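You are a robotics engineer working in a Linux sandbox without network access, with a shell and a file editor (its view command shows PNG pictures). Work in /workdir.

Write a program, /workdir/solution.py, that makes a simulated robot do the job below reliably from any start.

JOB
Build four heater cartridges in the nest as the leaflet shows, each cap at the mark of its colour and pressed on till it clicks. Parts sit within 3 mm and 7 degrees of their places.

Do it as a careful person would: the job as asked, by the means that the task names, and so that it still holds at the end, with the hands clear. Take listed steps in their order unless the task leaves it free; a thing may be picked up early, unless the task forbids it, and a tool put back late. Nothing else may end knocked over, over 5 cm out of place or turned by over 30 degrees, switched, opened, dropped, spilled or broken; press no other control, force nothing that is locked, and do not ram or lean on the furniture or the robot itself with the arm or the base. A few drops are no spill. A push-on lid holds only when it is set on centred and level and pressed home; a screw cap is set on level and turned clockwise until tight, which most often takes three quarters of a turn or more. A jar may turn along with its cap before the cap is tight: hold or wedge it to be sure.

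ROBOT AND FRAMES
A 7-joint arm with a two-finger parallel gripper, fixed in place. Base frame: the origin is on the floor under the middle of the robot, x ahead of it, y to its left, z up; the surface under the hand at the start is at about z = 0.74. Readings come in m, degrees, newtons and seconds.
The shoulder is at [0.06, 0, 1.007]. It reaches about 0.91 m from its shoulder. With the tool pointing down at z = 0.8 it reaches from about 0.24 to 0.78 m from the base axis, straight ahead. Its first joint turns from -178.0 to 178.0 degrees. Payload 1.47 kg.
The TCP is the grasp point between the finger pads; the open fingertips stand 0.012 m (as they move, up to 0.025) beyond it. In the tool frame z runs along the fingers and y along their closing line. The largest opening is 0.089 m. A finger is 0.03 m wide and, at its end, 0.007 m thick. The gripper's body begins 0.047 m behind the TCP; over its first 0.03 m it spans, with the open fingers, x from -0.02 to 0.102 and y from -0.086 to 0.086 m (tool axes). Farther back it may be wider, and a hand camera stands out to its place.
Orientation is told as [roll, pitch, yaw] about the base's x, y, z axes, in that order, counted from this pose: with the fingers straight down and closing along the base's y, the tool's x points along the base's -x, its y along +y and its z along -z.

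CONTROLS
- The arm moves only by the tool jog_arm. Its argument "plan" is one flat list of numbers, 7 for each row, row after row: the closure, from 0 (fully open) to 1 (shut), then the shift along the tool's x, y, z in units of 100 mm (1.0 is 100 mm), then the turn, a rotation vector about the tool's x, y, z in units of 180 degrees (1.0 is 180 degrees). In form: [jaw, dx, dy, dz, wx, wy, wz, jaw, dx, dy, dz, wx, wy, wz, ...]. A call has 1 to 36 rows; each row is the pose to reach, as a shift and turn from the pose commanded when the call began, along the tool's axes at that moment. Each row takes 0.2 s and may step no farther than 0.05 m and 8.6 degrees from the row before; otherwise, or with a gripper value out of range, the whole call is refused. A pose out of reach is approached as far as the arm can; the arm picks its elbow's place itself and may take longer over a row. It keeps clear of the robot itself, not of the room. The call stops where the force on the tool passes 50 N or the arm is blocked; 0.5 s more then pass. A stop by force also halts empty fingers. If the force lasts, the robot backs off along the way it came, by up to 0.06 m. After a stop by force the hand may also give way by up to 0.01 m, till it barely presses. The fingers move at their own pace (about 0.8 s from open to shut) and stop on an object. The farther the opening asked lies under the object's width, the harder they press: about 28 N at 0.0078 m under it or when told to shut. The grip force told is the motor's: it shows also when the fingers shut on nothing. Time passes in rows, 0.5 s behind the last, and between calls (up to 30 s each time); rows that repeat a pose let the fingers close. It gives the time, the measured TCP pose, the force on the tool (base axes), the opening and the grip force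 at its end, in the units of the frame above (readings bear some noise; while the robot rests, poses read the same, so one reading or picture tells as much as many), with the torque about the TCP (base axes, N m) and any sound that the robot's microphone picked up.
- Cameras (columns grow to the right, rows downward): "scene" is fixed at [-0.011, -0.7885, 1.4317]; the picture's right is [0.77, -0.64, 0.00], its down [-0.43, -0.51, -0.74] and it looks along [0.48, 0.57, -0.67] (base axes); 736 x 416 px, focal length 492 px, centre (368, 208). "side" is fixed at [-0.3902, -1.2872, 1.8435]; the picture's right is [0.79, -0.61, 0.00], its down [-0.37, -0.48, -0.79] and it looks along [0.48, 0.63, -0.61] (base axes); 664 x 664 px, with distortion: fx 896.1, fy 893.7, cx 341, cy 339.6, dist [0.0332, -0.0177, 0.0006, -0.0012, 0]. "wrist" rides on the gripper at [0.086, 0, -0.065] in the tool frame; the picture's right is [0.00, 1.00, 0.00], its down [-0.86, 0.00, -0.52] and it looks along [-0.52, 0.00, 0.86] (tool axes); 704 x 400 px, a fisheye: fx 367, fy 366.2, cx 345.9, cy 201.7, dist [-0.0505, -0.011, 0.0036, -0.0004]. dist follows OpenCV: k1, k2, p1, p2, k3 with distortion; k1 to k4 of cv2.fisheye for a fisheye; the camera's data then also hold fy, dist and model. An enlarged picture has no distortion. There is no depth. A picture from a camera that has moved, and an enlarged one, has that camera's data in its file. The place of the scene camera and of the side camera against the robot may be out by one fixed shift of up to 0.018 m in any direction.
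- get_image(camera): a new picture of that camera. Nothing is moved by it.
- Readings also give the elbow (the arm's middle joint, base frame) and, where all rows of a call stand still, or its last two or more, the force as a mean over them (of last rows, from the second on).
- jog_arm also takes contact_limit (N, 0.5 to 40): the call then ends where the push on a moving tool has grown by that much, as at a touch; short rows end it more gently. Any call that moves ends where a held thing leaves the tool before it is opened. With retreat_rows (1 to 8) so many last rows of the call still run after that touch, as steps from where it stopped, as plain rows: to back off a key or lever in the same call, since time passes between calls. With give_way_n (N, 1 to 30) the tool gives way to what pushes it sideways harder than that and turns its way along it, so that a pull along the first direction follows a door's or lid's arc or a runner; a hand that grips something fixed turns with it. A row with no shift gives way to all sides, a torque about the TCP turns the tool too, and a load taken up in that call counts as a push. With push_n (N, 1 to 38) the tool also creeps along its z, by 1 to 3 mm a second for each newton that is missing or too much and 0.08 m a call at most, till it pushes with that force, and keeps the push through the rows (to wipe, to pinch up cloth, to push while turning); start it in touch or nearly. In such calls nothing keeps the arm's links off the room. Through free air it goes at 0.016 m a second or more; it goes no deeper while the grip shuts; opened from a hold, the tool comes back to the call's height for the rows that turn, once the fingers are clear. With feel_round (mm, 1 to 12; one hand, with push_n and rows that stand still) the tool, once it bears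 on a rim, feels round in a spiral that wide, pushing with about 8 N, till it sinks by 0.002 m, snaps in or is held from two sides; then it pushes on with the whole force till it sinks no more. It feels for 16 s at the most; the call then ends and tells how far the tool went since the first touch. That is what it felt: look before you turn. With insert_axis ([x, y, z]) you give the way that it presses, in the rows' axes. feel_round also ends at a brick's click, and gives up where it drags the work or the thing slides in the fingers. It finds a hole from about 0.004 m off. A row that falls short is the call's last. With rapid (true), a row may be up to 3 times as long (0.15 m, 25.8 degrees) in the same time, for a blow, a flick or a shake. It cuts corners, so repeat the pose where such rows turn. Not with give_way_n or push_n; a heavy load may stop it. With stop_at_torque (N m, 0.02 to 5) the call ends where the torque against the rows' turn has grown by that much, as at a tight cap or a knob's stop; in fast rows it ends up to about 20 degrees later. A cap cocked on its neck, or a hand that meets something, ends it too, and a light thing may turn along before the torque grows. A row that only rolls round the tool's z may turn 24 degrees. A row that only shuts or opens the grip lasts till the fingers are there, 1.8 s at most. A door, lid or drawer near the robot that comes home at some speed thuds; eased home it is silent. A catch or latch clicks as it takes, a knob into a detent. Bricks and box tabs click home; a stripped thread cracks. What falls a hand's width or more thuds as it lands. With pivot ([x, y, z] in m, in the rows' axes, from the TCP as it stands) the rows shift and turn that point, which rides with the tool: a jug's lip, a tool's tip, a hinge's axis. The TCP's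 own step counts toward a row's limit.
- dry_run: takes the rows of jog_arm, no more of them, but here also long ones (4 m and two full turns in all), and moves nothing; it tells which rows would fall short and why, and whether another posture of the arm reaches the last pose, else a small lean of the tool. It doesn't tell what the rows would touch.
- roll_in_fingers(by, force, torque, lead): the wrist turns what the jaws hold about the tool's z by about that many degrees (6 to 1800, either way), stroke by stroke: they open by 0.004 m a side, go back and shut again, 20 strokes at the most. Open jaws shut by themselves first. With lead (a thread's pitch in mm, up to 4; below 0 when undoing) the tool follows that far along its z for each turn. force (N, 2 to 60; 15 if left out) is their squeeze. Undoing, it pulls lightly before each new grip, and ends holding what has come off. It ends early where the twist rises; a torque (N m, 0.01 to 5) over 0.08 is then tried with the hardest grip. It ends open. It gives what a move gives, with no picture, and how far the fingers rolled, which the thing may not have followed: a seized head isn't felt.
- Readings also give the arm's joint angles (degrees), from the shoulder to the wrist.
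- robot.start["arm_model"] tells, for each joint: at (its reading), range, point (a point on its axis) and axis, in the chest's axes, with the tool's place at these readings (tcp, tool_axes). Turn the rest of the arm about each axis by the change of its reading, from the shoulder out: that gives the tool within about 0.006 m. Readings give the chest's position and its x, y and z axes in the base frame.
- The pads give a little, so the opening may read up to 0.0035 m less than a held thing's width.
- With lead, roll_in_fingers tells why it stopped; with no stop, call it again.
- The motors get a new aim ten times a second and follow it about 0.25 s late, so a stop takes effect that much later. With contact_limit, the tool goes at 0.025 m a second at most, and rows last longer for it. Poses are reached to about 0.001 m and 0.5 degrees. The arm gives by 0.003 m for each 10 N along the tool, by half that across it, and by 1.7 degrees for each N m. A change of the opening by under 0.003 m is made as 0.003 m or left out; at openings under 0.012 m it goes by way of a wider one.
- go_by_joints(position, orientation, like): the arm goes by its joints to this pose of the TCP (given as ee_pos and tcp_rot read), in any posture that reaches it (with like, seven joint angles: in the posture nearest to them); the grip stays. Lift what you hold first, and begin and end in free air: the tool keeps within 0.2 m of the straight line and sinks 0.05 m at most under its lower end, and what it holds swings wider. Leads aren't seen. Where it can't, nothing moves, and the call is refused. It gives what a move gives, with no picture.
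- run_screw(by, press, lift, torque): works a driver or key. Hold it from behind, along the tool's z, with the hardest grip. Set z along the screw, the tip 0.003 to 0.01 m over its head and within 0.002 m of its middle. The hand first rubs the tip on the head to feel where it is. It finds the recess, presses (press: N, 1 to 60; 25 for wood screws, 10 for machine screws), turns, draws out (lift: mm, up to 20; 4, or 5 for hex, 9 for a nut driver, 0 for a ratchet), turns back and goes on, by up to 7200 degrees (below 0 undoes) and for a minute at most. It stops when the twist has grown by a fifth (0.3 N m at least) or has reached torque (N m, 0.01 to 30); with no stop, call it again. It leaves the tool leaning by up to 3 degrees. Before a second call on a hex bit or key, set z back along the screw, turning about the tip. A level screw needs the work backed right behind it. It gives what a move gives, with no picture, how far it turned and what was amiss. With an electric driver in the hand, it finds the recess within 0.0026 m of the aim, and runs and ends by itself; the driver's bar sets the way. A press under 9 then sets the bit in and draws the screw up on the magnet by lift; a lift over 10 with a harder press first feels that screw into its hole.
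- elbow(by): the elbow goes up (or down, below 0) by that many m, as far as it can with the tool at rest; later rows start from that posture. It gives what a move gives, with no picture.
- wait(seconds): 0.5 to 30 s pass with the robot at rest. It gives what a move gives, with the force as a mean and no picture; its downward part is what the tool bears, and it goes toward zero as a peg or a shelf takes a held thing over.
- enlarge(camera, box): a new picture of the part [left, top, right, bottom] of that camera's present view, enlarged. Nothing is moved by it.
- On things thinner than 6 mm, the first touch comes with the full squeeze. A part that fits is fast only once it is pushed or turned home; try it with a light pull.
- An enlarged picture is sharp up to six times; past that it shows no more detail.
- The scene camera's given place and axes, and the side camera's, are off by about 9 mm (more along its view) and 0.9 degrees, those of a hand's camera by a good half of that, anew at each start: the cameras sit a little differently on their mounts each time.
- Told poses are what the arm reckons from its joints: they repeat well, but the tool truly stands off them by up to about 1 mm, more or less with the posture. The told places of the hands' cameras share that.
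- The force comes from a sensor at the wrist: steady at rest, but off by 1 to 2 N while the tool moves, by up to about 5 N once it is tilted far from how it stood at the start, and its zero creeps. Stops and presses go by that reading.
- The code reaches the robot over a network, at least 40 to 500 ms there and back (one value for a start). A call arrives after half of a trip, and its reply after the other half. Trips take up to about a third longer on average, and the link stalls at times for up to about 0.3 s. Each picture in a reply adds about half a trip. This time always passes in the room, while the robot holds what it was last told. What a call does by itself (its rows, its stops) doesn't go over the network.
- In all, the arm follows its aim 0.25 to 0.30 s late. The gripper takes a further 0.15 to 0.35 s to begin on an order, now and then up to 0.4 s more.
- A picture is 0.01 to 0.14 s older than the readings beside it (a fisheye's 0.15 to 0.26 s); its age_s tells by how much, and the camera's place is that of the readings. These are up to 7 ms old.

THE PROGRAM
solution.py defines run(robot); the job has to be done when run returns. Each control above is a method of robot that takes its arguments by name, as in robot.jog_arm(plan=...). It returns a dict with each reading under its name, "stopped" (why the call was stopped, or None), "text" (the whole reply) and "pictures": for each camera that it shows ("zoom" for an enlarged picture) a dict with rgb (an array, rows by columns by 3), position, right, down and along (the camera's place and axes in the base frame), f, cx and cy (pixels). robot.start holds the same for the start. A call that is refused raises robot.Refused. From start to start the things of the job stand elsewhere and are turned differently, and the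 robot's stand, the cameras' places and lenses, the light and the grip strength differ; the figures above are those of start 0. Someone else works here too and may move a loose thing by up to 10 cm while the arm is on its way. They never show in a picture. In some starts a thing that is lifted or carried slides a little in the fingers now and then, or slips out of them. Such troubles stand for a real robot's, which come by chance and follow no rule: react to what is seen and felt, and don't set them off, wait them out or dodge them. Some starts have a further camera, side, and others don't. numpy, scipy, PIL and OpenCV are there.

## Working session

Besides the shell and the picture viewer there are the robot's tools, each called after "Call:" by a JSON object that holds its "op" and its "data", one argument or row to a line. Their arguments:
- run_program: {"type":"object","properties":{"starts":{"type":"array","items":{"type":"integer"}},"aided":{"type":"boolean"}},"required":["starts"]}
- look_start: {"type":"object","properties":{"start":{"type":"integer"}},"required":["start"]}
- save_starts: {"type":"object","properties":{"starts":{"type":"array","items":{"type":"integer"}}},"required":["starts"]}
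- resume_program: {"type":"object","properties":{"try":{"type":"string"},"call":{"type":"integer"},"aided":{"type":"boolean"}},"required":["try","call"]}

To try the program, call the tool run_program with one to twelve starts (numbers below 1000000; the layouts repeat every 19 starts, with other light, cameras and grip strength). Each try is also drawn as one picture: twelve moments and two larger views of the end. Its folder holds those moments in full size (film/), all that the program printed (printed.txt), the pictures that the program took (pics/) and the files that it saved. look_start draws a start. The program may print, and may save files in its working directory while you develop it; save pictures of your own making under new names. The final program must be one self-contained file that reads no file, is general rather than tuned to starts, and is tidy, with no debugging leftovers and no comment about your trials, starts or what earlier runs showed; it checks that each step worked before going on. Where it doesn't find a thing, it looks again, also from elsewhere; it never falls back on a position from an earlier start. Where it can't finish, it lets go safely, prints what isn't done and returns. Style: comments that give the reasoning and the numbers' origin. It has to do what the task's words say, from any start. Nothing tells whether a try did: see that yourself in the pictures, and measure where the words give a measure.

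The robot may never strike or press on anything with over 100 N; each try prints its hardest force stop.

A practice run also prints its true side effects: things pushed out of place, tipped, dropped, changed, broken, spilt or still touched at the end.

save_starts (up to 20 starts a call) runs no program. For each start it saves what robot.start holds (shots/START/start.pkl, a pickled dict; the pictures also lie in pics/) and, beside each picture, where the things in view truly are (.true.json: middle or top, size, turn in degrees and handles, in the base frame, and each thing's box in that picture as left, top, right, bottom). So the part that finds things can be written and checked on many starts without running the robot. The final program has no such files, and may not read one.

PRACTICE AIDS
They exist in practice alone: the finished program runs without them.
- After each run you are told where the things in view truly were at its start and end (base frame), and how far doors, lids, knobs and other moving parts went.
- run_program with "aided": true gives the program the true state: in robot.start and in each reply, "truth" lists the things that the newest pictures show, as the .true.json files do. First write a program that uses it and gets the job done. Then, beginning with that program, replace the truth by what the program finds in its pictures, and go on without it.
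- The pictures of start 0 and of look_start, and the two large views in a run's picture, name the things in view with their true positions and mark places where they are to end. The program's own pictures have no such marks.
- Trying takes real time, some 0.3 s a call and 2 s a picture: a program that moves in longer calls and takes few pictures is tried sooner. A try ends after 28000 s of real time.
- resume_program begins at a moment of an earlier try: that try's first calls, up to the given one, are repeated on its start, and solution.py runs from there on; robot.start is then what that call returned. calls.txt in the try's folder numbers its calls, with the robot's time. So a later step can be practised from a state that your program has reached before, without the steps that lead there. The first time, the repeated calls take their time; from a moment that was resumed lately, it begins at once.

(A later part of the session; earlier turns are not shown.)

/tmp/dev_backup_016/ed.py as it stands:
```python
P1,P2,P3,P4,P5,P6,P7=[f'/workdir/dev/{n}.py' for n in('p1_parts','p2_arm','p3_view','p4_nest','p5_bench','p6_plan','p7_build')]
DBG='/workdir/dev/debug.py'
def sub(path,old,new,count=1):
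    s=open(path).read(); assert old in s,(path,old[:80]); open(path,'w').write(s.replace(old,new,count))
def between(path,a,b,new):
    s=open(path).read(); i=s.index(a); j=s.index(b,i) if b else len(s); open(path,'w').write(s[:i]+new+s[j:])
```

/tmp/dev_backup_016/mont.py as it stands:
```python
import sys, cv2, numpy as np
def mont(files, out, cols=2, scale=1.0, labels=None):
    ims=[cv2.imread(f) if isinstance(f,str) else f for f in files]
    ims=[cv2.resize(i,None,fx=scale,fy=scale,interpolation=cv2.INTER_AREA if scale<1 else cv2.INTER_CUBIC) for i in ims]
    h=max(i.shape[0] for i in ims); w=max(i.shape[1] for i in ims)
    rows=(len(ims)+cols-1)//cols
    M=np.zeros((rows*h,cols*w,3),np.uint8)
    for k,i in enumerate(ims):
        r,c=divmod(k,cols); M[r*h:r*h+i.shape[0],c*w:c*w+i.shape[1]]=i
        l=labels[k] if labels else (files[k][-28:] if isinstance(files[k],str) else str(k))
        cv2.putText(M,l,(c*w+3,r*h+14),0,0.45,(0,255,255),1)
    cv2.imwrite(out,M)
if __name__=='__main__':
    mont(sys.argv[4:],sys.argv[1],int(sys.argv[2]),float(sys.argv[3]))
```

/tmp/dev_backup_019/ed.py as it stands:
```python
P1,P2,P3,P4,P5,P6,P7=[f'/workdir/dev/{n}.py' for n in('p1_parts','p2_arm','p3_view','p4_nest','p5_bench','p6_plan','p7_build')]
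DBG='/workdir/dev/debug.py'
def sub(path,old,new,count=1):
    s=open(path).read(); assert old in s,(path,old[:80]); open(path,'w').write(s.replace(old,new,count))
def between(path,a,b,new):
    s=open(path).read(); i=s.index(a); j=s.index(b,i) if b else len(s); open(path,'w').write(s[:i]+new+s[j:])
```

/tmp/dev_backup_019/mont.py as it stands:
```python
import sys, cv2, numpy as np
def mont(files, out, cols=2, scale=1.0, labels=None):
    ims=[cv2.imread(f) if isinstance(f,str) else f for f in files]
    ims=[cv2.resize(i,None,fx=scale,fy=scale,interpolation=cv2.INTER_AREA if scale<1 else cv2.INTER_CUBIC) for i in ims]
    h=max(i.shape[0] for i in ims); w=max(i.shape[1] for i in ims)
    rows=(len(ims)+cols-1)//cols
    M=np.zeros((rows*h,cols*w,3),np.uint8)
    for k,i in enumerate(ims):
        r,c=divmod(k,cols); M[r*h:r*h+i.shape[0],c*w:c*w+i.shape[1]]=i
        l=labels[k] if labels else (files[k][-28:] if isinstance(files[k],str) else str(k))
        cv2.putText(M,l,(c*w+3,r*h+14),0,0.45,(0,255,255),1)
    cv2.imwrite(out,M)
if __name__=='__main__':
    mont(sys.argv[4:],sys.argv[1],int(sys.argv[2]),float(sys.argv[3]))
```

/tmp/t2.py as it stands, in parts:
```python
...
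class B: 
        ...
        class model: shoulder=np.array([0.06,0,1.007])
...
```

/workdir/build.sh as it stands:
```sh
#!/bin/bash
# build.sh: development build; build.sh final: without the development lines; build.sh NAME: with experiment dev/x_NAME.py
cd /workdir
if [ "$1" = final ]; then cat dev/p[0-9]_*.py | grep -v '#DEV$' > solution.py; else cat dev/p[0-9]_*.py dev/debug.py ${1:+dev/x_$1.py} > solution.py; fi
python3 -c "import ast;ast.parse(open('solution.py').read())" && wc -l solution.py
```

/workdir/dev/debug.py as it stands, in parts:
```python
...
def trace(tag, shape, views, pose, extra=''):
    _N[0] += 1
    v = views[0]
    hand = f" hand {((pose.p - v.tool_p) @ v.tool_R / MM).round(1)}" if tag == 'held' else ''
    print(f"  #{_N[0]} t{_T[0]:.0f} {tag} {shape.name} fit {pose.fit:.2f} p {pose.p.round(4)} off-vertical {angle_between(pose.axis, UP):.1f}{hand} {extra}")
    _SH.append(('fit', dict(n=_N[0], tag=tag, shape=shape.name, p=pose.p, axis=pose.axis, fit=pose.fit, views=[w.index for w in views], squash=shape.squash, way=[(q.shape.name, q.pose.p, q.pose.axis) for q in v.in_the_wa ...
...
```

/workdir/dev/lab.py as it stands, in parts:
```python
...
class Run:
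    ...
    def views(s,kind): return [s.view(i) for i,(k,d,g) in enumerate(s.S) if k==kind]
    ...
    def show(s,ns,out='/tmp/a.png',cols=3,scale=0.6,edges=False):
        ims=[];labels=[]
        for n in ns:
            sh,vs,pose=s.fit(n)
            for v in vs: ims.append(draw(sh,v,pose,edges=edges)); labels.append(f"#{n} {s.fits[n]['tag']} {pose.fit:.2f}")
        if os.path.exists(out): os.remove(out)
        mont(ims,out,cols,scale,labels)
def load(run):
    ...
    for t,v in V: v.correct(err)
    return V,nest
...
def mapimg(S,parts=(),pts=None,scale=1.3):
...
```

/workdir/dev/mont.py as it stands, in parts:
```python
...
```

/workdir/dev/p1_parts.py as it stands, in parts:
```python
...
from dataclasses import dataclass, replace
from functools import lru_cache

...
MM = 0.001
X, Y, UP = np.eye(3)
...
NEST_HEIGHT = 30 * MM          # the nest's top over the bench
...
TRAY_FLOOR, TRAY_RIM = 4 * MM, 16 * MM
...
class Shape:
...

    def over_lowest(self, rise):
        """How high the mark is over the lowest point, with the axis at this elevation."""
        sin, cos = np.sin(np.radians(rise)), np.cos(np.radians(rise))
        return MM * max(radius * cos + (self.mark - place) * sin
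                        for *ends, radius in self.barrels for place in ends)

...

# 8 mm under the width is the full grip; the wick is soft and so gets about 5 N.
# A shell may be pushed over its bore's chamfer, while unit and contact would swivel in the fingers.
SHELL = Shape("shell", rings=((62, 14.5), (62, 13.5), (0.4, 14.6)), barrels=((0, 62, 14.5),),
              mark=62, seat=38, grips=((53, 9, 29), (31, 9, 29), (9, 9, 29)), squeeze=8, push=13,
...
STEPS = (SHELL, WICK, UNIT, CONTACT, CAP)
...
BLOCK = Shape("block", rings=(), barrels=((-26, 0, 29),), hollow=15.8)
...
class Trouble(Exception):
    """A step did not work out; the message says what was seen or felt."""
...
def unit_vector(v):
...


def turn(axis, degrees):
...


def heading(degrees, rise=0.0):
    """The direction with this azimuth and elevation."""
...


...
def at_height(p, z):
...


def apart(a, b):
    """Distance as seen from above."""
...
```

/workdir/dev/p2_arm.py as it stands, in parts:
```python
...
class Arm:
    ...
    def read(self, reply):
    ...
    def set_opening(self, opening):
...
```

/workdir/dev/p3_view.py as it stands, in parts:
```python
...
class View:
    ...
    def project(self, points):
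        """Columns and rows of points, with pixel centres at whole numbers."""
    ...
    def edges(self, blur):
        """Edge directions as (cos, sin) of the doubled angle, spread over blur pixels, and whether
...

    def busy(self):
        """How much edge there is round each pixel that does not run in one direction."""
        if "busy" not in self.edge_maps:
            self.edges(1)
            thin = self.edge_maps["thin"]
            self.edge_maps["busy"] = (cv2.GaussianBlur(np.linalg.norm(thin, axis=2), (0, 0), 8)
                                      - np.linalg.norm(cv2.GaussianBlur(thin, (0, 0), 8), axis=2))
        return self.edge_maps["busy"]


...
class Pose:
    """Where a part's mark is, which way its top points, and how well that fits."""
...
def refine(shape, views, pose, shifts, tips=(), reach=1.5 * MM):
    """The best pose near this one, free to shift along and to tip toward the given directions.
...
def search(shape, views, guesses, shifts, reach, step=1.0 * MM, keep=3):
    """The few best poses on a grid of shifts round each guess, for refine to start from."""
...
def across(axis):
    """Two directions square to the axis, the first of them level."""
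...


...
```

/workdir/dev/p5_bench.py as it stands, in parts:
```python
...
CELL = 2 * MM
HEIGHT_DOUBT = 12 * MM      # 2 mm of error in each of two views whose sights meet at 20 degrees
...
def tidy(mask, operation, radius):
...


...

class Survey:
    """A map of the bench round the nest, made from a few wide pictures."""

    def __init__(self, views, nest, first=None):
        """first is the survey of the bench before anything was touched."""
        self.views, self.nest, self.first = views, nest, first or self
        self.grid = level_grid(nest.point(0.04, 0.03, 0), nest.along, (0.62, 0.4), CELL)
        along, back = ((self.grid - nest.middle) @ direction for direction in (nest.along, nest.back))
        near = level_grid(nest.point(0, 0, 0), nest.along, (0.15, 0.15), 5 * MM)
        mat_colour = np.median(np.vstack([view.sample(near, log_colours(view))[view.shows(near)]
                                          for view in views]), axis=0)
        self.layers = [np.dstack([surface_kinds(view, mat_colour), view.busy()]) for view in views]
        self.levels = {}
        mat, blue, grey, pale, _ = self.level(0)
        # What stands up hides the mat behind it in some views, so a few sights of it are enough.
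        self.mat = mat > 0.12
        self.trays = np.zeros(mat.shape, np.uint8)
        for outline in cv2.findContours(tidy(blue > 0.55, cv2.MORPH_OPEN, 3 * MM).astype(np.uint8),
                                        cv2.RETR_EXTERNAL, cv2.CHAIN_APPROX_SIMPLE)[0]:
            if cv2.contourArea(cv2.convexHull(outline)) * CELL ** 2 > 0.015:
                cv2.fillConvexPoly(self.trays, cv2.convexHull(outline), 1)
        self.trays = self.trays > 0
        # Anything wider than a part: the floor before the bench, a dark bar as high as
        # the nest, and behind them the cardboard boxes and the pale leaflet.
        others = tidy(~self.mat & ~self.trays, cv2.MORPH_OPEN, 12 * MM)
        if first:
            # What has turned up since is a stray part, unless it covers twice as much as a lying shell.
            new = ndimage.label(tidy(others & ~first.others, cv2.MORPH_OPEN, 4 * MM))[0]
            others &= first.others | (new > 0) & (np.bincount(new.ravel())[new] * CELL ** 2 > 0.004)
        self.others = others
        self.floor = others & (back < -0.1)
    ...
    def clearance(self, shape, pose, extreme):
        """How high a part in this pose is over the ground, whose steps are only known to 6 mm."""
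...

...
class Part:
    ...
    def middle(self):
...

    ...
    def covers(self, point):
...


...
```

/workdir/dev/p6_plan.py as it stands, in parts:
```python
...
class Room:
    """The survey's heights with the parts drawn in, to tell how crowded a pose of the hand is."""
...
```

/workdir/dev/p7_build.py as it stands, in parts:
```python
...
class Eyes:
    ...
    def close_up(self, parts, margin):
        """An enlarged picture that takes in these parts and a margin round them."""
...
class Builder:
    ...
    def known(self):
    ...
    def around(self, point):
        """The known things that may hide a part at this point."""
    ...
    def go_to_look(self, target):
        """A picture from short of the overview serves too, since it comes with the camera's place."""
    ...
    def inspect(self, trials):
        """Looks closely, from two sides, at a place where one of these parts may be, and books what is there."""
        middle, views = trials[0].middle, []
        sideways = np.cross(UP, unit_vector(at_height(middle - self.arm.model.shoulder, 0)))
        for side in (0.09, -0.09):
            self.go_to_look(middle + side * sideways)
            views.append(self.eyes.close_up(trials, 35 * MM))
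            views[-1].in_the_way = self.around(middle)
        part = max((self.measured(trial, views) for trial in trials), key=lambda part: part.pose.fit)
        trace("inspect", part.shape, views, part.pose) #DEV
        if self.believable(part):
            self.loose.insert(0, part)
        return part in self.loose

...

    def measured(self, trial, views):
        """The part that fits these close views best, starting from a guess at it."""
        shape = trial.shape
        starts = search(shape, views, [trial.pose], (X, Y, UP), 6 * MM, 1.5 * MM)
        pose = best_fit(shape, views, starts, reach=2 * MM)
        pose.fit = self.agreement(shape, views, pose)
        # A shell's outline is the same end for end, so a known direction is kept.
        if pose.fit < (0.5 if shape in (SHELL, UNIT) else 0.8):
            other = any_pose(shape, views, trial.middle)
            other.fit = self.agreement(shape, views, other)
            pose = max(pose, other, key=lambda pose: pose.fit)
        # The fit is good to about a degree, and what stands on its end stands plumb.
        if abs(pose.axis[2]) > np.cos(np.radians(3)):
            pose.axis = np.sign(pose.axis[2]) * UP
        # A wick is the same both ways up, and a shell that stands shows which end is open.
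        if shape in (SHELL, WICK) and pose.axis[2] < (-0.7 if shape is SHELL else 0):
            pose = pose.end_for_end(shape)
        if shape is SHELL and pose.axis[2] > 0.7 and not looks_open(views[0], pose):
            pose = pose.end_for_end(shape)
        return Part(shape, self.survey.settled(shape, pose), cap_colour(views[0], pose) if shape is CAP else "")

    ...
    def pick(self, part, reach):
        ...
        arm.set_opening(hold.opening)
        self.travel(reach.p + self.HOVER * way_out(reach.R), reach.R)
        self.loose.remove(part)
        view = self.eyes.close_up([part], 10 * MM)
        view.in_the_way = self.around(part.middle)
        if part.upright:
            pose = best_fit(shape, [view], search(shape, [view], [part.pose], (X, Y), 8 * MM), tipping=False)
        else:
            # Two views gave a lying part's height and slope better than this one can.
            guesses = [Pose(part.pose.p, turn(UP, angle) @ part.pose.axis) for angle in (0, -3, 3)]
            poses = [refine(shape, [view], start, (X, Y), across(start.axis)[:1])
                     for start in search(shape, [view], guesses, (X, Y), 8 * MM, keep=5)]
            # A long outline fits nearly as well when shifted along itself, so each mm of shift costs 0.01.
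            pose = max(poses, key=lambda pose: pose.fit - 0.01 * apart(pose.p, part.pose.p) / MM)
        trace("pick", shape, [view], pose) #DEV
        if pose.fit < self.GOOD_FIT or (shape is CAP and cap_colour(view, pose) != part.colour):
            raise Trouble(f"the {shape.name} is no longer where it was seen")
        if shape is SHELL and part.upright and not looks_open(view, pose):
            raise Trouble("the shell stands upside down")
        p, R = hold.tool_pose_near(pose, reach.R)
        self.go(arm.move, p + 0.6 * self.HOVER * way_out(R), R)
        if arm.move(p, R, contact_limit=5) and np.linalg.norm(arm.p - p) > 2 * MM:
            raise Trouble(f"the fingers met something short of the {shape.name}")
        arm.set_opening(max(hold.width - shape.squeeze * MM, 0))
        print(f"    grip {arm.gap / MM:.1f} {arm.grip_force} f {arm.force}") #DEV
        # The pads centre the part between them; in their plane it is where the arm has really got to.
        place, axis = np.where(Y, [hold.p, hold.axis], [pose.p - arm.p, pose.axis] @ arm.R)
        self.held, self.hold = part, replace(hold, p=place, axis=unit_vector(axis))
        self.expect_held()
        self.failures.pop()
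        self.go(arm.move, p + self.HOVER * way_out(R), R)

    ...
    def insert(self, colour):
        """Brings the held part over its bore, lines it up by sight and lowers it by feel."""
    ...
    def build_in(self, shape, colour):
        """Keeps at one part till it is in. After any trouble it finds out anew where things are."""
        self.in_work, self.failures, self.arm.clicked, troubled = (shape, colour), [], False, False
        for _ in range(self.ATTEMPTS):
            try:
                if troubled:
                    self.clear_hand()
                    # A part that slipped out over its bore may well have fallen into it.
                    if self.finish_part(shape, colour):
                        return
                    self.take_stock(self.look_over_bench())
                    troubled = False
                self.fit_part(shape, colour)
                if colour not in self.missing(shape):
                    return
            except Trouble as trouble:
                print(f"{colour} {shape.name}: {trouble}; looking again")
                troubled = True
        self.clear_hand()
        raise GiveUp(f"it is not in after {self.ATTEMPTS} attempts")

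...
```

View /tmp/a.png

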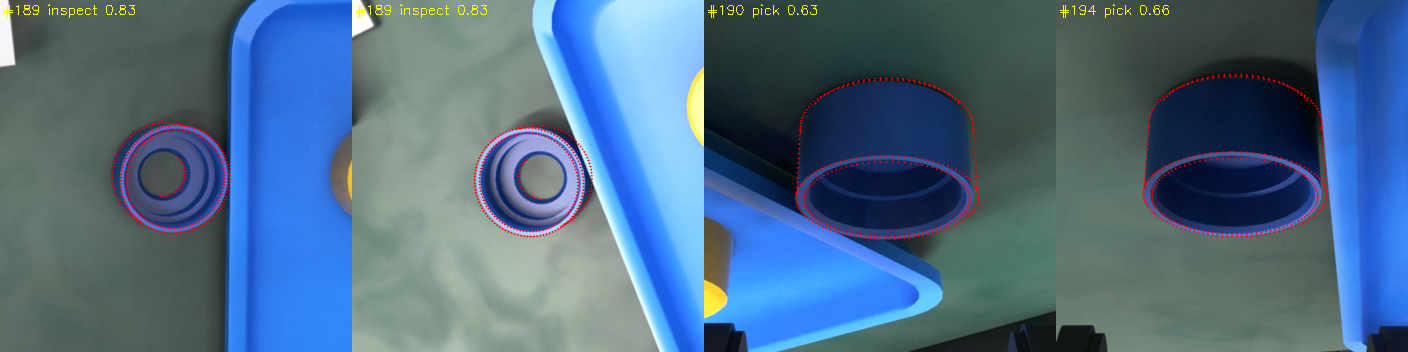

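```bash
cd /workdir; grep -n -E "DROPPED|#[0-9]+ .*(pick|inspect) contact|^contact yellow|yellow contact|^rake|grip" runs/029_start14/log.txt | sed -n '/contact yellow/,/given up/p' | cut -c1-150 | sed 's/; looking again//' | tr -s ' ' | head -60; grep -E "looking again" runs/029_start{5,7,14}/log.txt | grep -v "not in the fingers" | cut -c1-140 | uniq -c
```

```text
289:contact yellow: at [ 0.596 -0.0491 0.7556] [0. 0. 1.] fit 0.64 tilt -0 [ 0. 0. 18.] cost 0.0 
290: #136 t1969 pick contact fit 0.97 p [ 0.5966 -0.0495 0.7562] off-vertical 0.0 
291: grip 12.5 20.9 f [0.94 0.12 0.03]
292:DROPPED contact 0.95 [0.429 0.328 0.887]
293:yellow contact: the contact is not in the fingers
296: #139 t2043 inspect contact fit 0.58 p [0.4126 0.3421 0.7981] off-vertical 154.9 
297: #140 t2062 inspect contact fit 0.96 p [0.4593 0.3078 0.8229] off-vertical 0.0 
298: #141 t2074 inspect contact fit 0.96 p [0.5002 0.2662 0.823 ] off-vertical 0.0 
299: #142 t2086 inspect contact fit 0.95 p [0.4594 0.3081 0.8231] off-vertical 0.0 
300: #143 t2101 inspect contact fit 0.62 p [0.4174 0.3407 0.7949] off-vertical 163.6 
301: #144 t2110 inspect contact fit 0.10 p [0.4959 0.3025 0.7437] off-vertical 13.3 
302: #145 t2120 inspect contact fit 0.11 p [0.955 0.3872 0.7277] off-vertical 107.9 
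303: #146 t2132 inspect contact fit 0.82 p [0.4366 0.3364 0.8748] off-vertical 173.3 
305:contact yellow: at [0.4366 0.3364 0.8748] [-0.1 -0.05 -0.99] fit 0.82 tilt 100 [11. 0. 22.] cost 1.8 lay 7.7
306: #147 t2150 pick contact fit 0.06 p [0.4509 0.3306 0.8748] off-vertical 168.1 
307:yellow contact: the contact is no longer where it was seen
310: #150 t2211 inspect contact fit 0.55 p [0.4174 0.3466 0.7795] off-vertical 90.5 
311: #151 t2231 inspect contact fit 0.97 p [0.4592 0.3079 0.8228] off-vertical 0.0 
312: #152 t2242 inspect contact fit 0.96 p [0.5004 0.2662 0.823 ] off-vertical 0.0 
313: #153 t2254 inspect contact fit 0.72 p [0.4586 0.3088 0.8138] off-vertical 28.6 
314: #154 t2268 inspect contact fit 0.11 p [0.4892 0.3098 0.7479] off-vertical 13.6 
315: #155 t2278 inspect contact fit 0.21 p [0.3307 0.4463 0.7336] off-vertical 68.4 
316: #156 t2291 inspect contact fit 0.24 p [0.3408 0.4171 0.7497] off-vertical 34.3 
317: #157 t2301 inspect contact fit 0.73 p [0.4049 0.3653 0.8736] off-vertical 165.3 
319:contact yellow: at [0.4049 0.3653 0.8736] [-0.15 -0.21 -0.97] fit 0.73 tilt 90 [11. 0. 20.] cost 2.0 lay 6.8
320: #158 t2318 pick contact fit 0.21 p [0.4151 0.3816 0.8736] off-vertical 152.2 
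321:yellow contact: the contact is no longer where it was seen
324: #161 t2389 inspect contact fit 0.96 p [0.4592 0.3079 0.823 ] off-vertical 0.0 
325: #162 t2401 inspect contact fit 0.94 p [0.5006 0.2664 0.823 ] off-vertical 0.0 
326: #163 t2414 inspect contact fit 0.96 p [0.4593 0.3081 0.8234] off-vertical 0.0 
327: #164 t2427 inspect contact fit 0.10 p [0.493 0.3056 0.7542] off-vertical 12.2 
328: #165 t2438 inspect contact fit 0.23 p [0.3377 0.4698 0.7423] off-vertical 83.9 
329: #166 t2449 inspect contact fit 0.30 p [0.3419 0.4157 0.7485] off-vertical 27.8 
330: #167 t2458 inspect contact fit 0.82 p [0.4368 0.336 0.8746] off-vertical 172.7 
332:contact yellow: at [0.4368 0.336 0.8746] [-0.09 -0.09 -0.99] fit 0.82 tilt 100 [11. 0. 22.] cost 1.7 lay 7.7
333: #168 t2475 pick contact fit 0.18 p [0.439 0.3525 0.8746] off-vertical 155.7 
334:yellow contact: the contact is no longer where it was seen
337: #171 t2542 inspect contact fit 0.97 p [0.4595 0.3079 0.823 ] off-vertical 0.0 
338: #172 t2554 inspect contact fit 0.96 p [0.4593 0.3079 0.8229] off-vertical 0.0 
339: #173 t2566 inspect contact fit 0.10 p [0.4855 0.3128 0.7478] off-vertical 11.4 
340: #174 t2578 inspect contact fit 0.24 p [0.336 0.4704 0.7663] off-vertical 86.5 
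341: #175 t2589 inspect contact fit 0.30 p [0.3416 0.4157 0.7468] off-vertical 27.9 
342: #176 t2599 inspect contact fit 0.19 p [0.4211 0.0725 0.7498] off-vertical 102.0 
343: #177 t2611 inspect contact fit 0.82 p [0.4366 0.3356 0.8747] off-vertical 171.8 
345:contact yellow: at [0.49 0.0737 0.7556] [0. 0. 1.] fit 0.64 tilt -0 [ 0. 0. 18.] cost 0.0 
346: #178 t2629 pick contact fit 0.93 p [0.4905 0.0731 0.7561] off-vertical 0.0 
347: grip 12.7 18.5 f [ 0.73 -0.24 0.03]
348:yellow contact: the contact has swivelled too far in the fingers
349: #179 t2654 inspect contact fit 0.88 p [0.1664 0.5165 0.7556] off-vertical 0.0 
352: #182 t2720 inspect contact fit 0.96 p [0.4593 0.3078 0.8231] off-vertical 0.0 
353: #183 t2733 inspect contact fit 0.95 p [0.5005 0.2662 0.8227] off-vertical 0.0 
354: #184 t2746 inspect contact fit 0.96 p [0.4593 0.3079 0.8226] off-vertical 0.0 
355: #185 t2760 inspect contact fit 0.10 p [0.4908 0.3079 0.7544] off-vertical 11.5 
356: #186 t2769 inspect contact fit 0.20 p [0.3465 0.434 0.7137] off-vertical 100.1 
357: #187 t2780 inspect contact fit 0.29 p [0.3418 0.4158 0.7487] off-vertical 27.5 
358: #188 t2790 inspect contact fit 0.75 p [0.4055 0.3686 0.8741] off-vertical 172.3 
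360:contact yellow: at [0.4055 0.3686 0.8741] [-0.08 0.1 -0.99] fit 0.75 tilt 100 [11. 0. 22.] cost 1.4 lay 8.3
361: #189 t2806 pick contact fit 0.00 p [0.4056 0.3672 0.8741] off-vertical 169.5 
362:yellow contact: the contact is no longer where it was seen
365: #192 t2874 inspect contact fit 0.96 p [0.4594 0.308 0.8225] off-vertical 0.0 
      1 runs/029_start5/log.txt:blue unit: the fingers met something short of the unit; looking again
      1 runs/029_start5/log.txt:red contact: the contact is no longer where it was seen; looking again
      3 runs/029_start14/log.txt:yellow contact: the contact is no longer where it was seen; looking again
      1 runs/029_start14/log.txt:yellow contact: the contact has swivelled too far in the fingers; looking again
      1 runs/029_start14/log.txt:yellow contact: the contact is no longer where it was seen; looking again
      4 runs/029_start14/log.txt:yellow contact: the contact has swivelled too far in the fingers; looking again
```

```bash
cd /workdir; cat > /tmp/t.py <<'E'
exec(open('dev/lab.py').read())
r=Run('029_start14'); r.show([139,140,146],cols=3,scale=0.6)
E
rm -f /tmp/a.png; python3 /tmp/t.py
```

```text
(no output)
```

View /tmp/a.png

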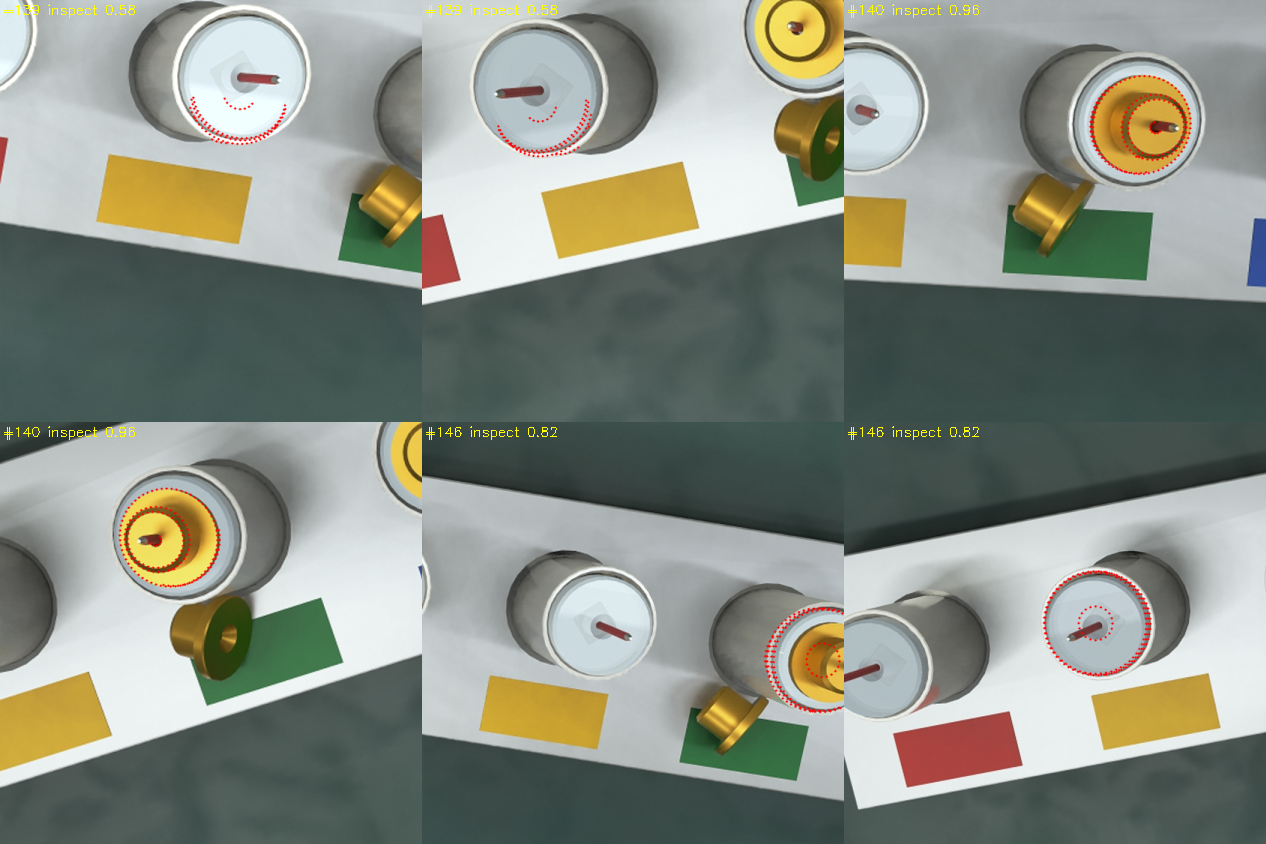

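```bash
cd /workdir; python3 - <<'E'
exec(open('dev/ed.py').read())
sub(P1,"from functools import lru_cache","from functools import cached_property, lru_cache")
between(P1,"    def over_lowest(self, rise):","\n\n# 8 mm under the width",'''    @cached_property
    def profile(self):
        """Places at most 2 mm apart along the axis, counted from the mark, and the part's radius at each."""
        places, radii = np.array([(place, radius) for low, high, radius in self.barrels
                                  for place in np.linspace(low, high, int((high - low) / 2) + 2)] + [*self.rings]).T
        return (places - self.mark) * MM, radii * MM

    def over_lowest(self, rise):
        """How high the mark is over the lowest point, with the axis at this elevation."""
        places, radii = self.profile
        return np.max(radii * np.cos(np.radians(rise)) - places * np.sin(np.radians(rise)))

    def spine(self, p, axis):
        """Points along the axis of a part in this pose, and its radius at each."""
        return p + np.outer(self.profile[0], axis), self.profile[1]
''')
sub(P3,'''    def busy(self):''','''    def leave_out(self, parts):
        """Wipes out all edges on these parts and 1.5 mm round them, so that they can't pass for another's."""
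        self.edges(1)
        self.edge_maps = {"thin": self.edge_maps["thin"]}
        for part in parts:
            circle = np.array([heading(a)[:2] for a in range(0, 360, 15)]) @ np.array(across(part.pose.axis))
            for point, radius in zip(*part.shape.spine(part.pose.p, part.pose.axis)):
                pixels = self.project(point + (radius + 1.5 * MM) * circle)
                cv2.fillConvexPoly(self.edge_maps["thin"], pixels.astype(np.int32), 0)

    def busy(self):''')
sub(P5,'''class Survey:
''','''def tray_outline(blue):
    """The convex outline of a tray's blue cells, cut to the smallest rectangle that leaves
    out only what is narrower than 50 mm: a blue cap beside it is no piece of the tray."""
    cells, boxes = np.argwhere(blue)[:, ::-1], []
    for angle in range(90):
        inside, area = True, 1
        for place in (cells @ turn(UP, angle)[:2, :2]).T:
            strips = ((place - place.min()) / 2).astype(int)        # two cells wide
            wide = np.flatnonzero(np.bincount(strips) > 2 * 50 * MM / CELL)
            inside &= (strips >= wide.min(initial=strips.max())) & (strips <= wide.max(initial=0))
            area *= np.ptp(place[inside]) if inside.any() else np.inf
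        boxes.append((area, inside))
    return cv2.convexHull(cells[min(boxes, key=lambda box: box[0])[1]].astype(np.int32))


class Survey:
''')
between(P5,"        for outline in cv2.findContours(tidy(blue > 0.55","        self.trays = self.trays > 0",'''        for outline in cv2.findContours(tidy(blue > 0.55, cv2.MORPH_OPEN, 3 * MM).astype(np.uint8),
                                        cv2.RETR_EXTERNAL, cv2.CHAIN_APPROX_SIMPLE)[0]:
            if cv2.contourArea(cv2.convexHull(outline)) * CELL ** 2 > 0.015:
                filled = cv2.fillPoly(np.zeros_like(self.trays), [outline], 1)
                cv2.fillConvexPoly(self.trays, tray_outline(filled), 1)
''')
between(P7,"        middle, views = trials[0].middle, []","    def measured(",'''        middle, views, around = trials[0].middle, [], self.around(trials[0].middle)
        sideways = np.cross(UP, unit_vector(at_height(middle - self.arm.model.shoulder, 0)))
        for side in (0.09, -0.09):
            self.go_to_look(middle + side * sideways)
            views.append(self.eyes.close_up(trials, 35 * MM))
            views[-1].in_the_way = around
        # Known parts may draw the fit to themselves. The second go is made without their edges.
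        for left_out in ([], [part for part in around if part.shape is not BLOCK])[:1 + bool(around)]:
            for view in views:
                view.leave_out(left_out)
            part = max((self.measured(trial, views) for trial in trials), key=lambda part: part.pose.fit)
            trace("inspect", part.shape, views, part.pose, "wiped" * bool(left_out)) #DEV
            if self.believable(part):
                self.loose.insert(0, part)
                return True
        return False

    def believable(self, part):
        """What is built or booked already has round edges too, and must not be taken for another part."""
        under = [other for other in self.known() if other.covers(part.middle)]
        twin = any(other.shape is part.shape and np.linalg.norm(other.middle - part.middle) < 10 * MM
                   for other in under)
        sunk = any(apart(other.pose.p, part.middle) < 12 * MM and part.middle[2] < other.pose.p[2]
                   for stack in self.stacks.values() for other in stack
                   if len(stack) != STEPS.index(part.shape) or part.pose.axis[2] < 0.9)
        inside = self.survey.clearance(part.shape, part.pose, ndimage.minimum_filter) < -NEST_HEIGHT
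        # Two like things, one in each view, make a phantom in mid-air.
        points, radii = part.shape.spine(part.pose.p, part.pose.axis)
        ground = Room(self.survey, self.known()).grown[12 * MM][self.survey.cells(points)]
        afloat = np.min(points[:, 2] - radii - ground) > HEIGHT_DOUBT
        return part.pose.fit > (0.6 if under else self.GOOD_FIT) and not (twin or sunk or inside or afloat)

''')
between(P7,"            # Two views gave a lying part's height","        trace(\"pick\"",'''            # Two views gave a lying part's slope better than this one can, and its height to the tray's floor.
            poses = []
            for height in (0, -TRAY_FLOOR, TRAY_FLOOR):
                guesses = [Pose(part.pose.p + height * UP, turn(UP, angle) @ part.pose.axis) for angle in (0, -3, 3)]
                poses += [refine(shape, [view], start, (X, Y), across(start.axis)[:1])
                          for start in search(shape, [view], guesses, (X, Y), 8 * MM, keep=5)]
            # A long outline fits nearly as well when shifted along itself, so each mm of shift costs a little.
            pose = max(poses, key=lambda pose: pose.fit - np.linalg.norm((pose.p - part.pose.p) / MM * [0.01, 0.01, 0.02]))
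''')
sub(P7,'''        # The pads centre the part between them;''','''        # A rigid part reads at most its width. A tray's wall would add 3.5 mm, and the tray would come along.
        if arm.gap > hold.width + 1.5 * MM:
            arm.set_opening(hold.opening)
            raise Trouble(f"the fingers closed on more than the {shape.name}")
        # The pads centre the part between them;''')
E
./build.sh; grep -h -B3 "^    grip" runs/0{15,20,25,29}_start*/log.txt | awk '/^(shell|wick|unit|contact|cap) /{n=$1} /grip/{g=int($2+0.5); c[n" "g]++} END{for(k in c) print k": "c[k]}' | sort -k1,1 -k2,2n | tr '\n' ';'
cat > /tmp/t.py <<'E'
exec(open('dev/lab.py').read())
ims=[]
for name,k in (('029_start61',None),):
    r=Run(name); idx=[i for i,(kk,d,g) in enumerate(r.S) if kk=='survey']; V,nest=load(name)
    fi=r.fits[189]['views'][0]; last=[i for i in idx if i<fi][-11:]
    pickle.dump(([(r.view(i).picture,r.view(i).gap) for i in idx[:11]],[(r.view(i).picture,r.view(i).gap) for i in last],r.err,(nest.middle,nest.back,list(nest.bores))),open('/tmp/s61.pkl','wb'))
    S0=Survey([r.view(i) for i in idx[:11]],nest); t=time.time(); S=Survey([r.view(i) for i in last],nest,S0); print(time.time()-t)
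    print((S.trays^S0.trays).sum(),S0.trays.sum())
    ims+=[mapimg(S0),mapimg(S)]
cv2.imwrite('/tmp/a.png',np.hstack([im[100:450] for im in ims]))
E
rm -f /tmp/a.png; python3 /tmp/t.py 2>&1 | grep -v Warn
```

```text
2006 solution.py
cap 25: 1;cap 29: 1;cap 32: 5;cap 33: 59;cap 34: 27;cap 37: 1;contact 4: 6;contact 6: 1;contact 12: 23;contact 13: 76;contact 18: 11;contact 19: 8;contact 20: 1;shell 19: 5;shell 28: 15;shell 29: 79;unit 0: 20;unit 7: 2;unit 8: 22;unit 24: 37;unit 25: 65;wick 15: 4;wick 16: 1;wick 18: 6;wick 19: 76;wick 20: 14;wick 21: 3;wick 22: 1;wick 27: 1;1.6905500888824463
298 26726
```

```bash
cd /workdir && ls && cat build.sh && wc -l dev/p*.py
```

```text
build.sh
cache
dev
mont.py
pics
runs
sh.py
shots
solution.py
start0
sumlog.sh
#!/bin/bash
# build.sh: development build; build.sh final: without the development lines; build.sh NAME: with experiment dev/x_NAME.py
cd /workdir
if [ "$1" = final ]; then cat dev/p[0-9]_*.py | grep -v '#DEV$' > solution.py; else cat dev/p[0-9]_*.py dev/debug.py ${1:+dev/x_$1.py} > solution.py; fi
python3 -c "import ast;ast.parse(open('solution.py').read())" && wc -l solution.py
   152 dev/p1_parts.py
   185 dev/p2_arm.py
   269 dev/p3_view.py
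   102 dev/p4_nest.py
   258 dev/p5_bench.py
   328 dev/p6_plan.py
   641 dev/p7_build.py
  1935 total
```

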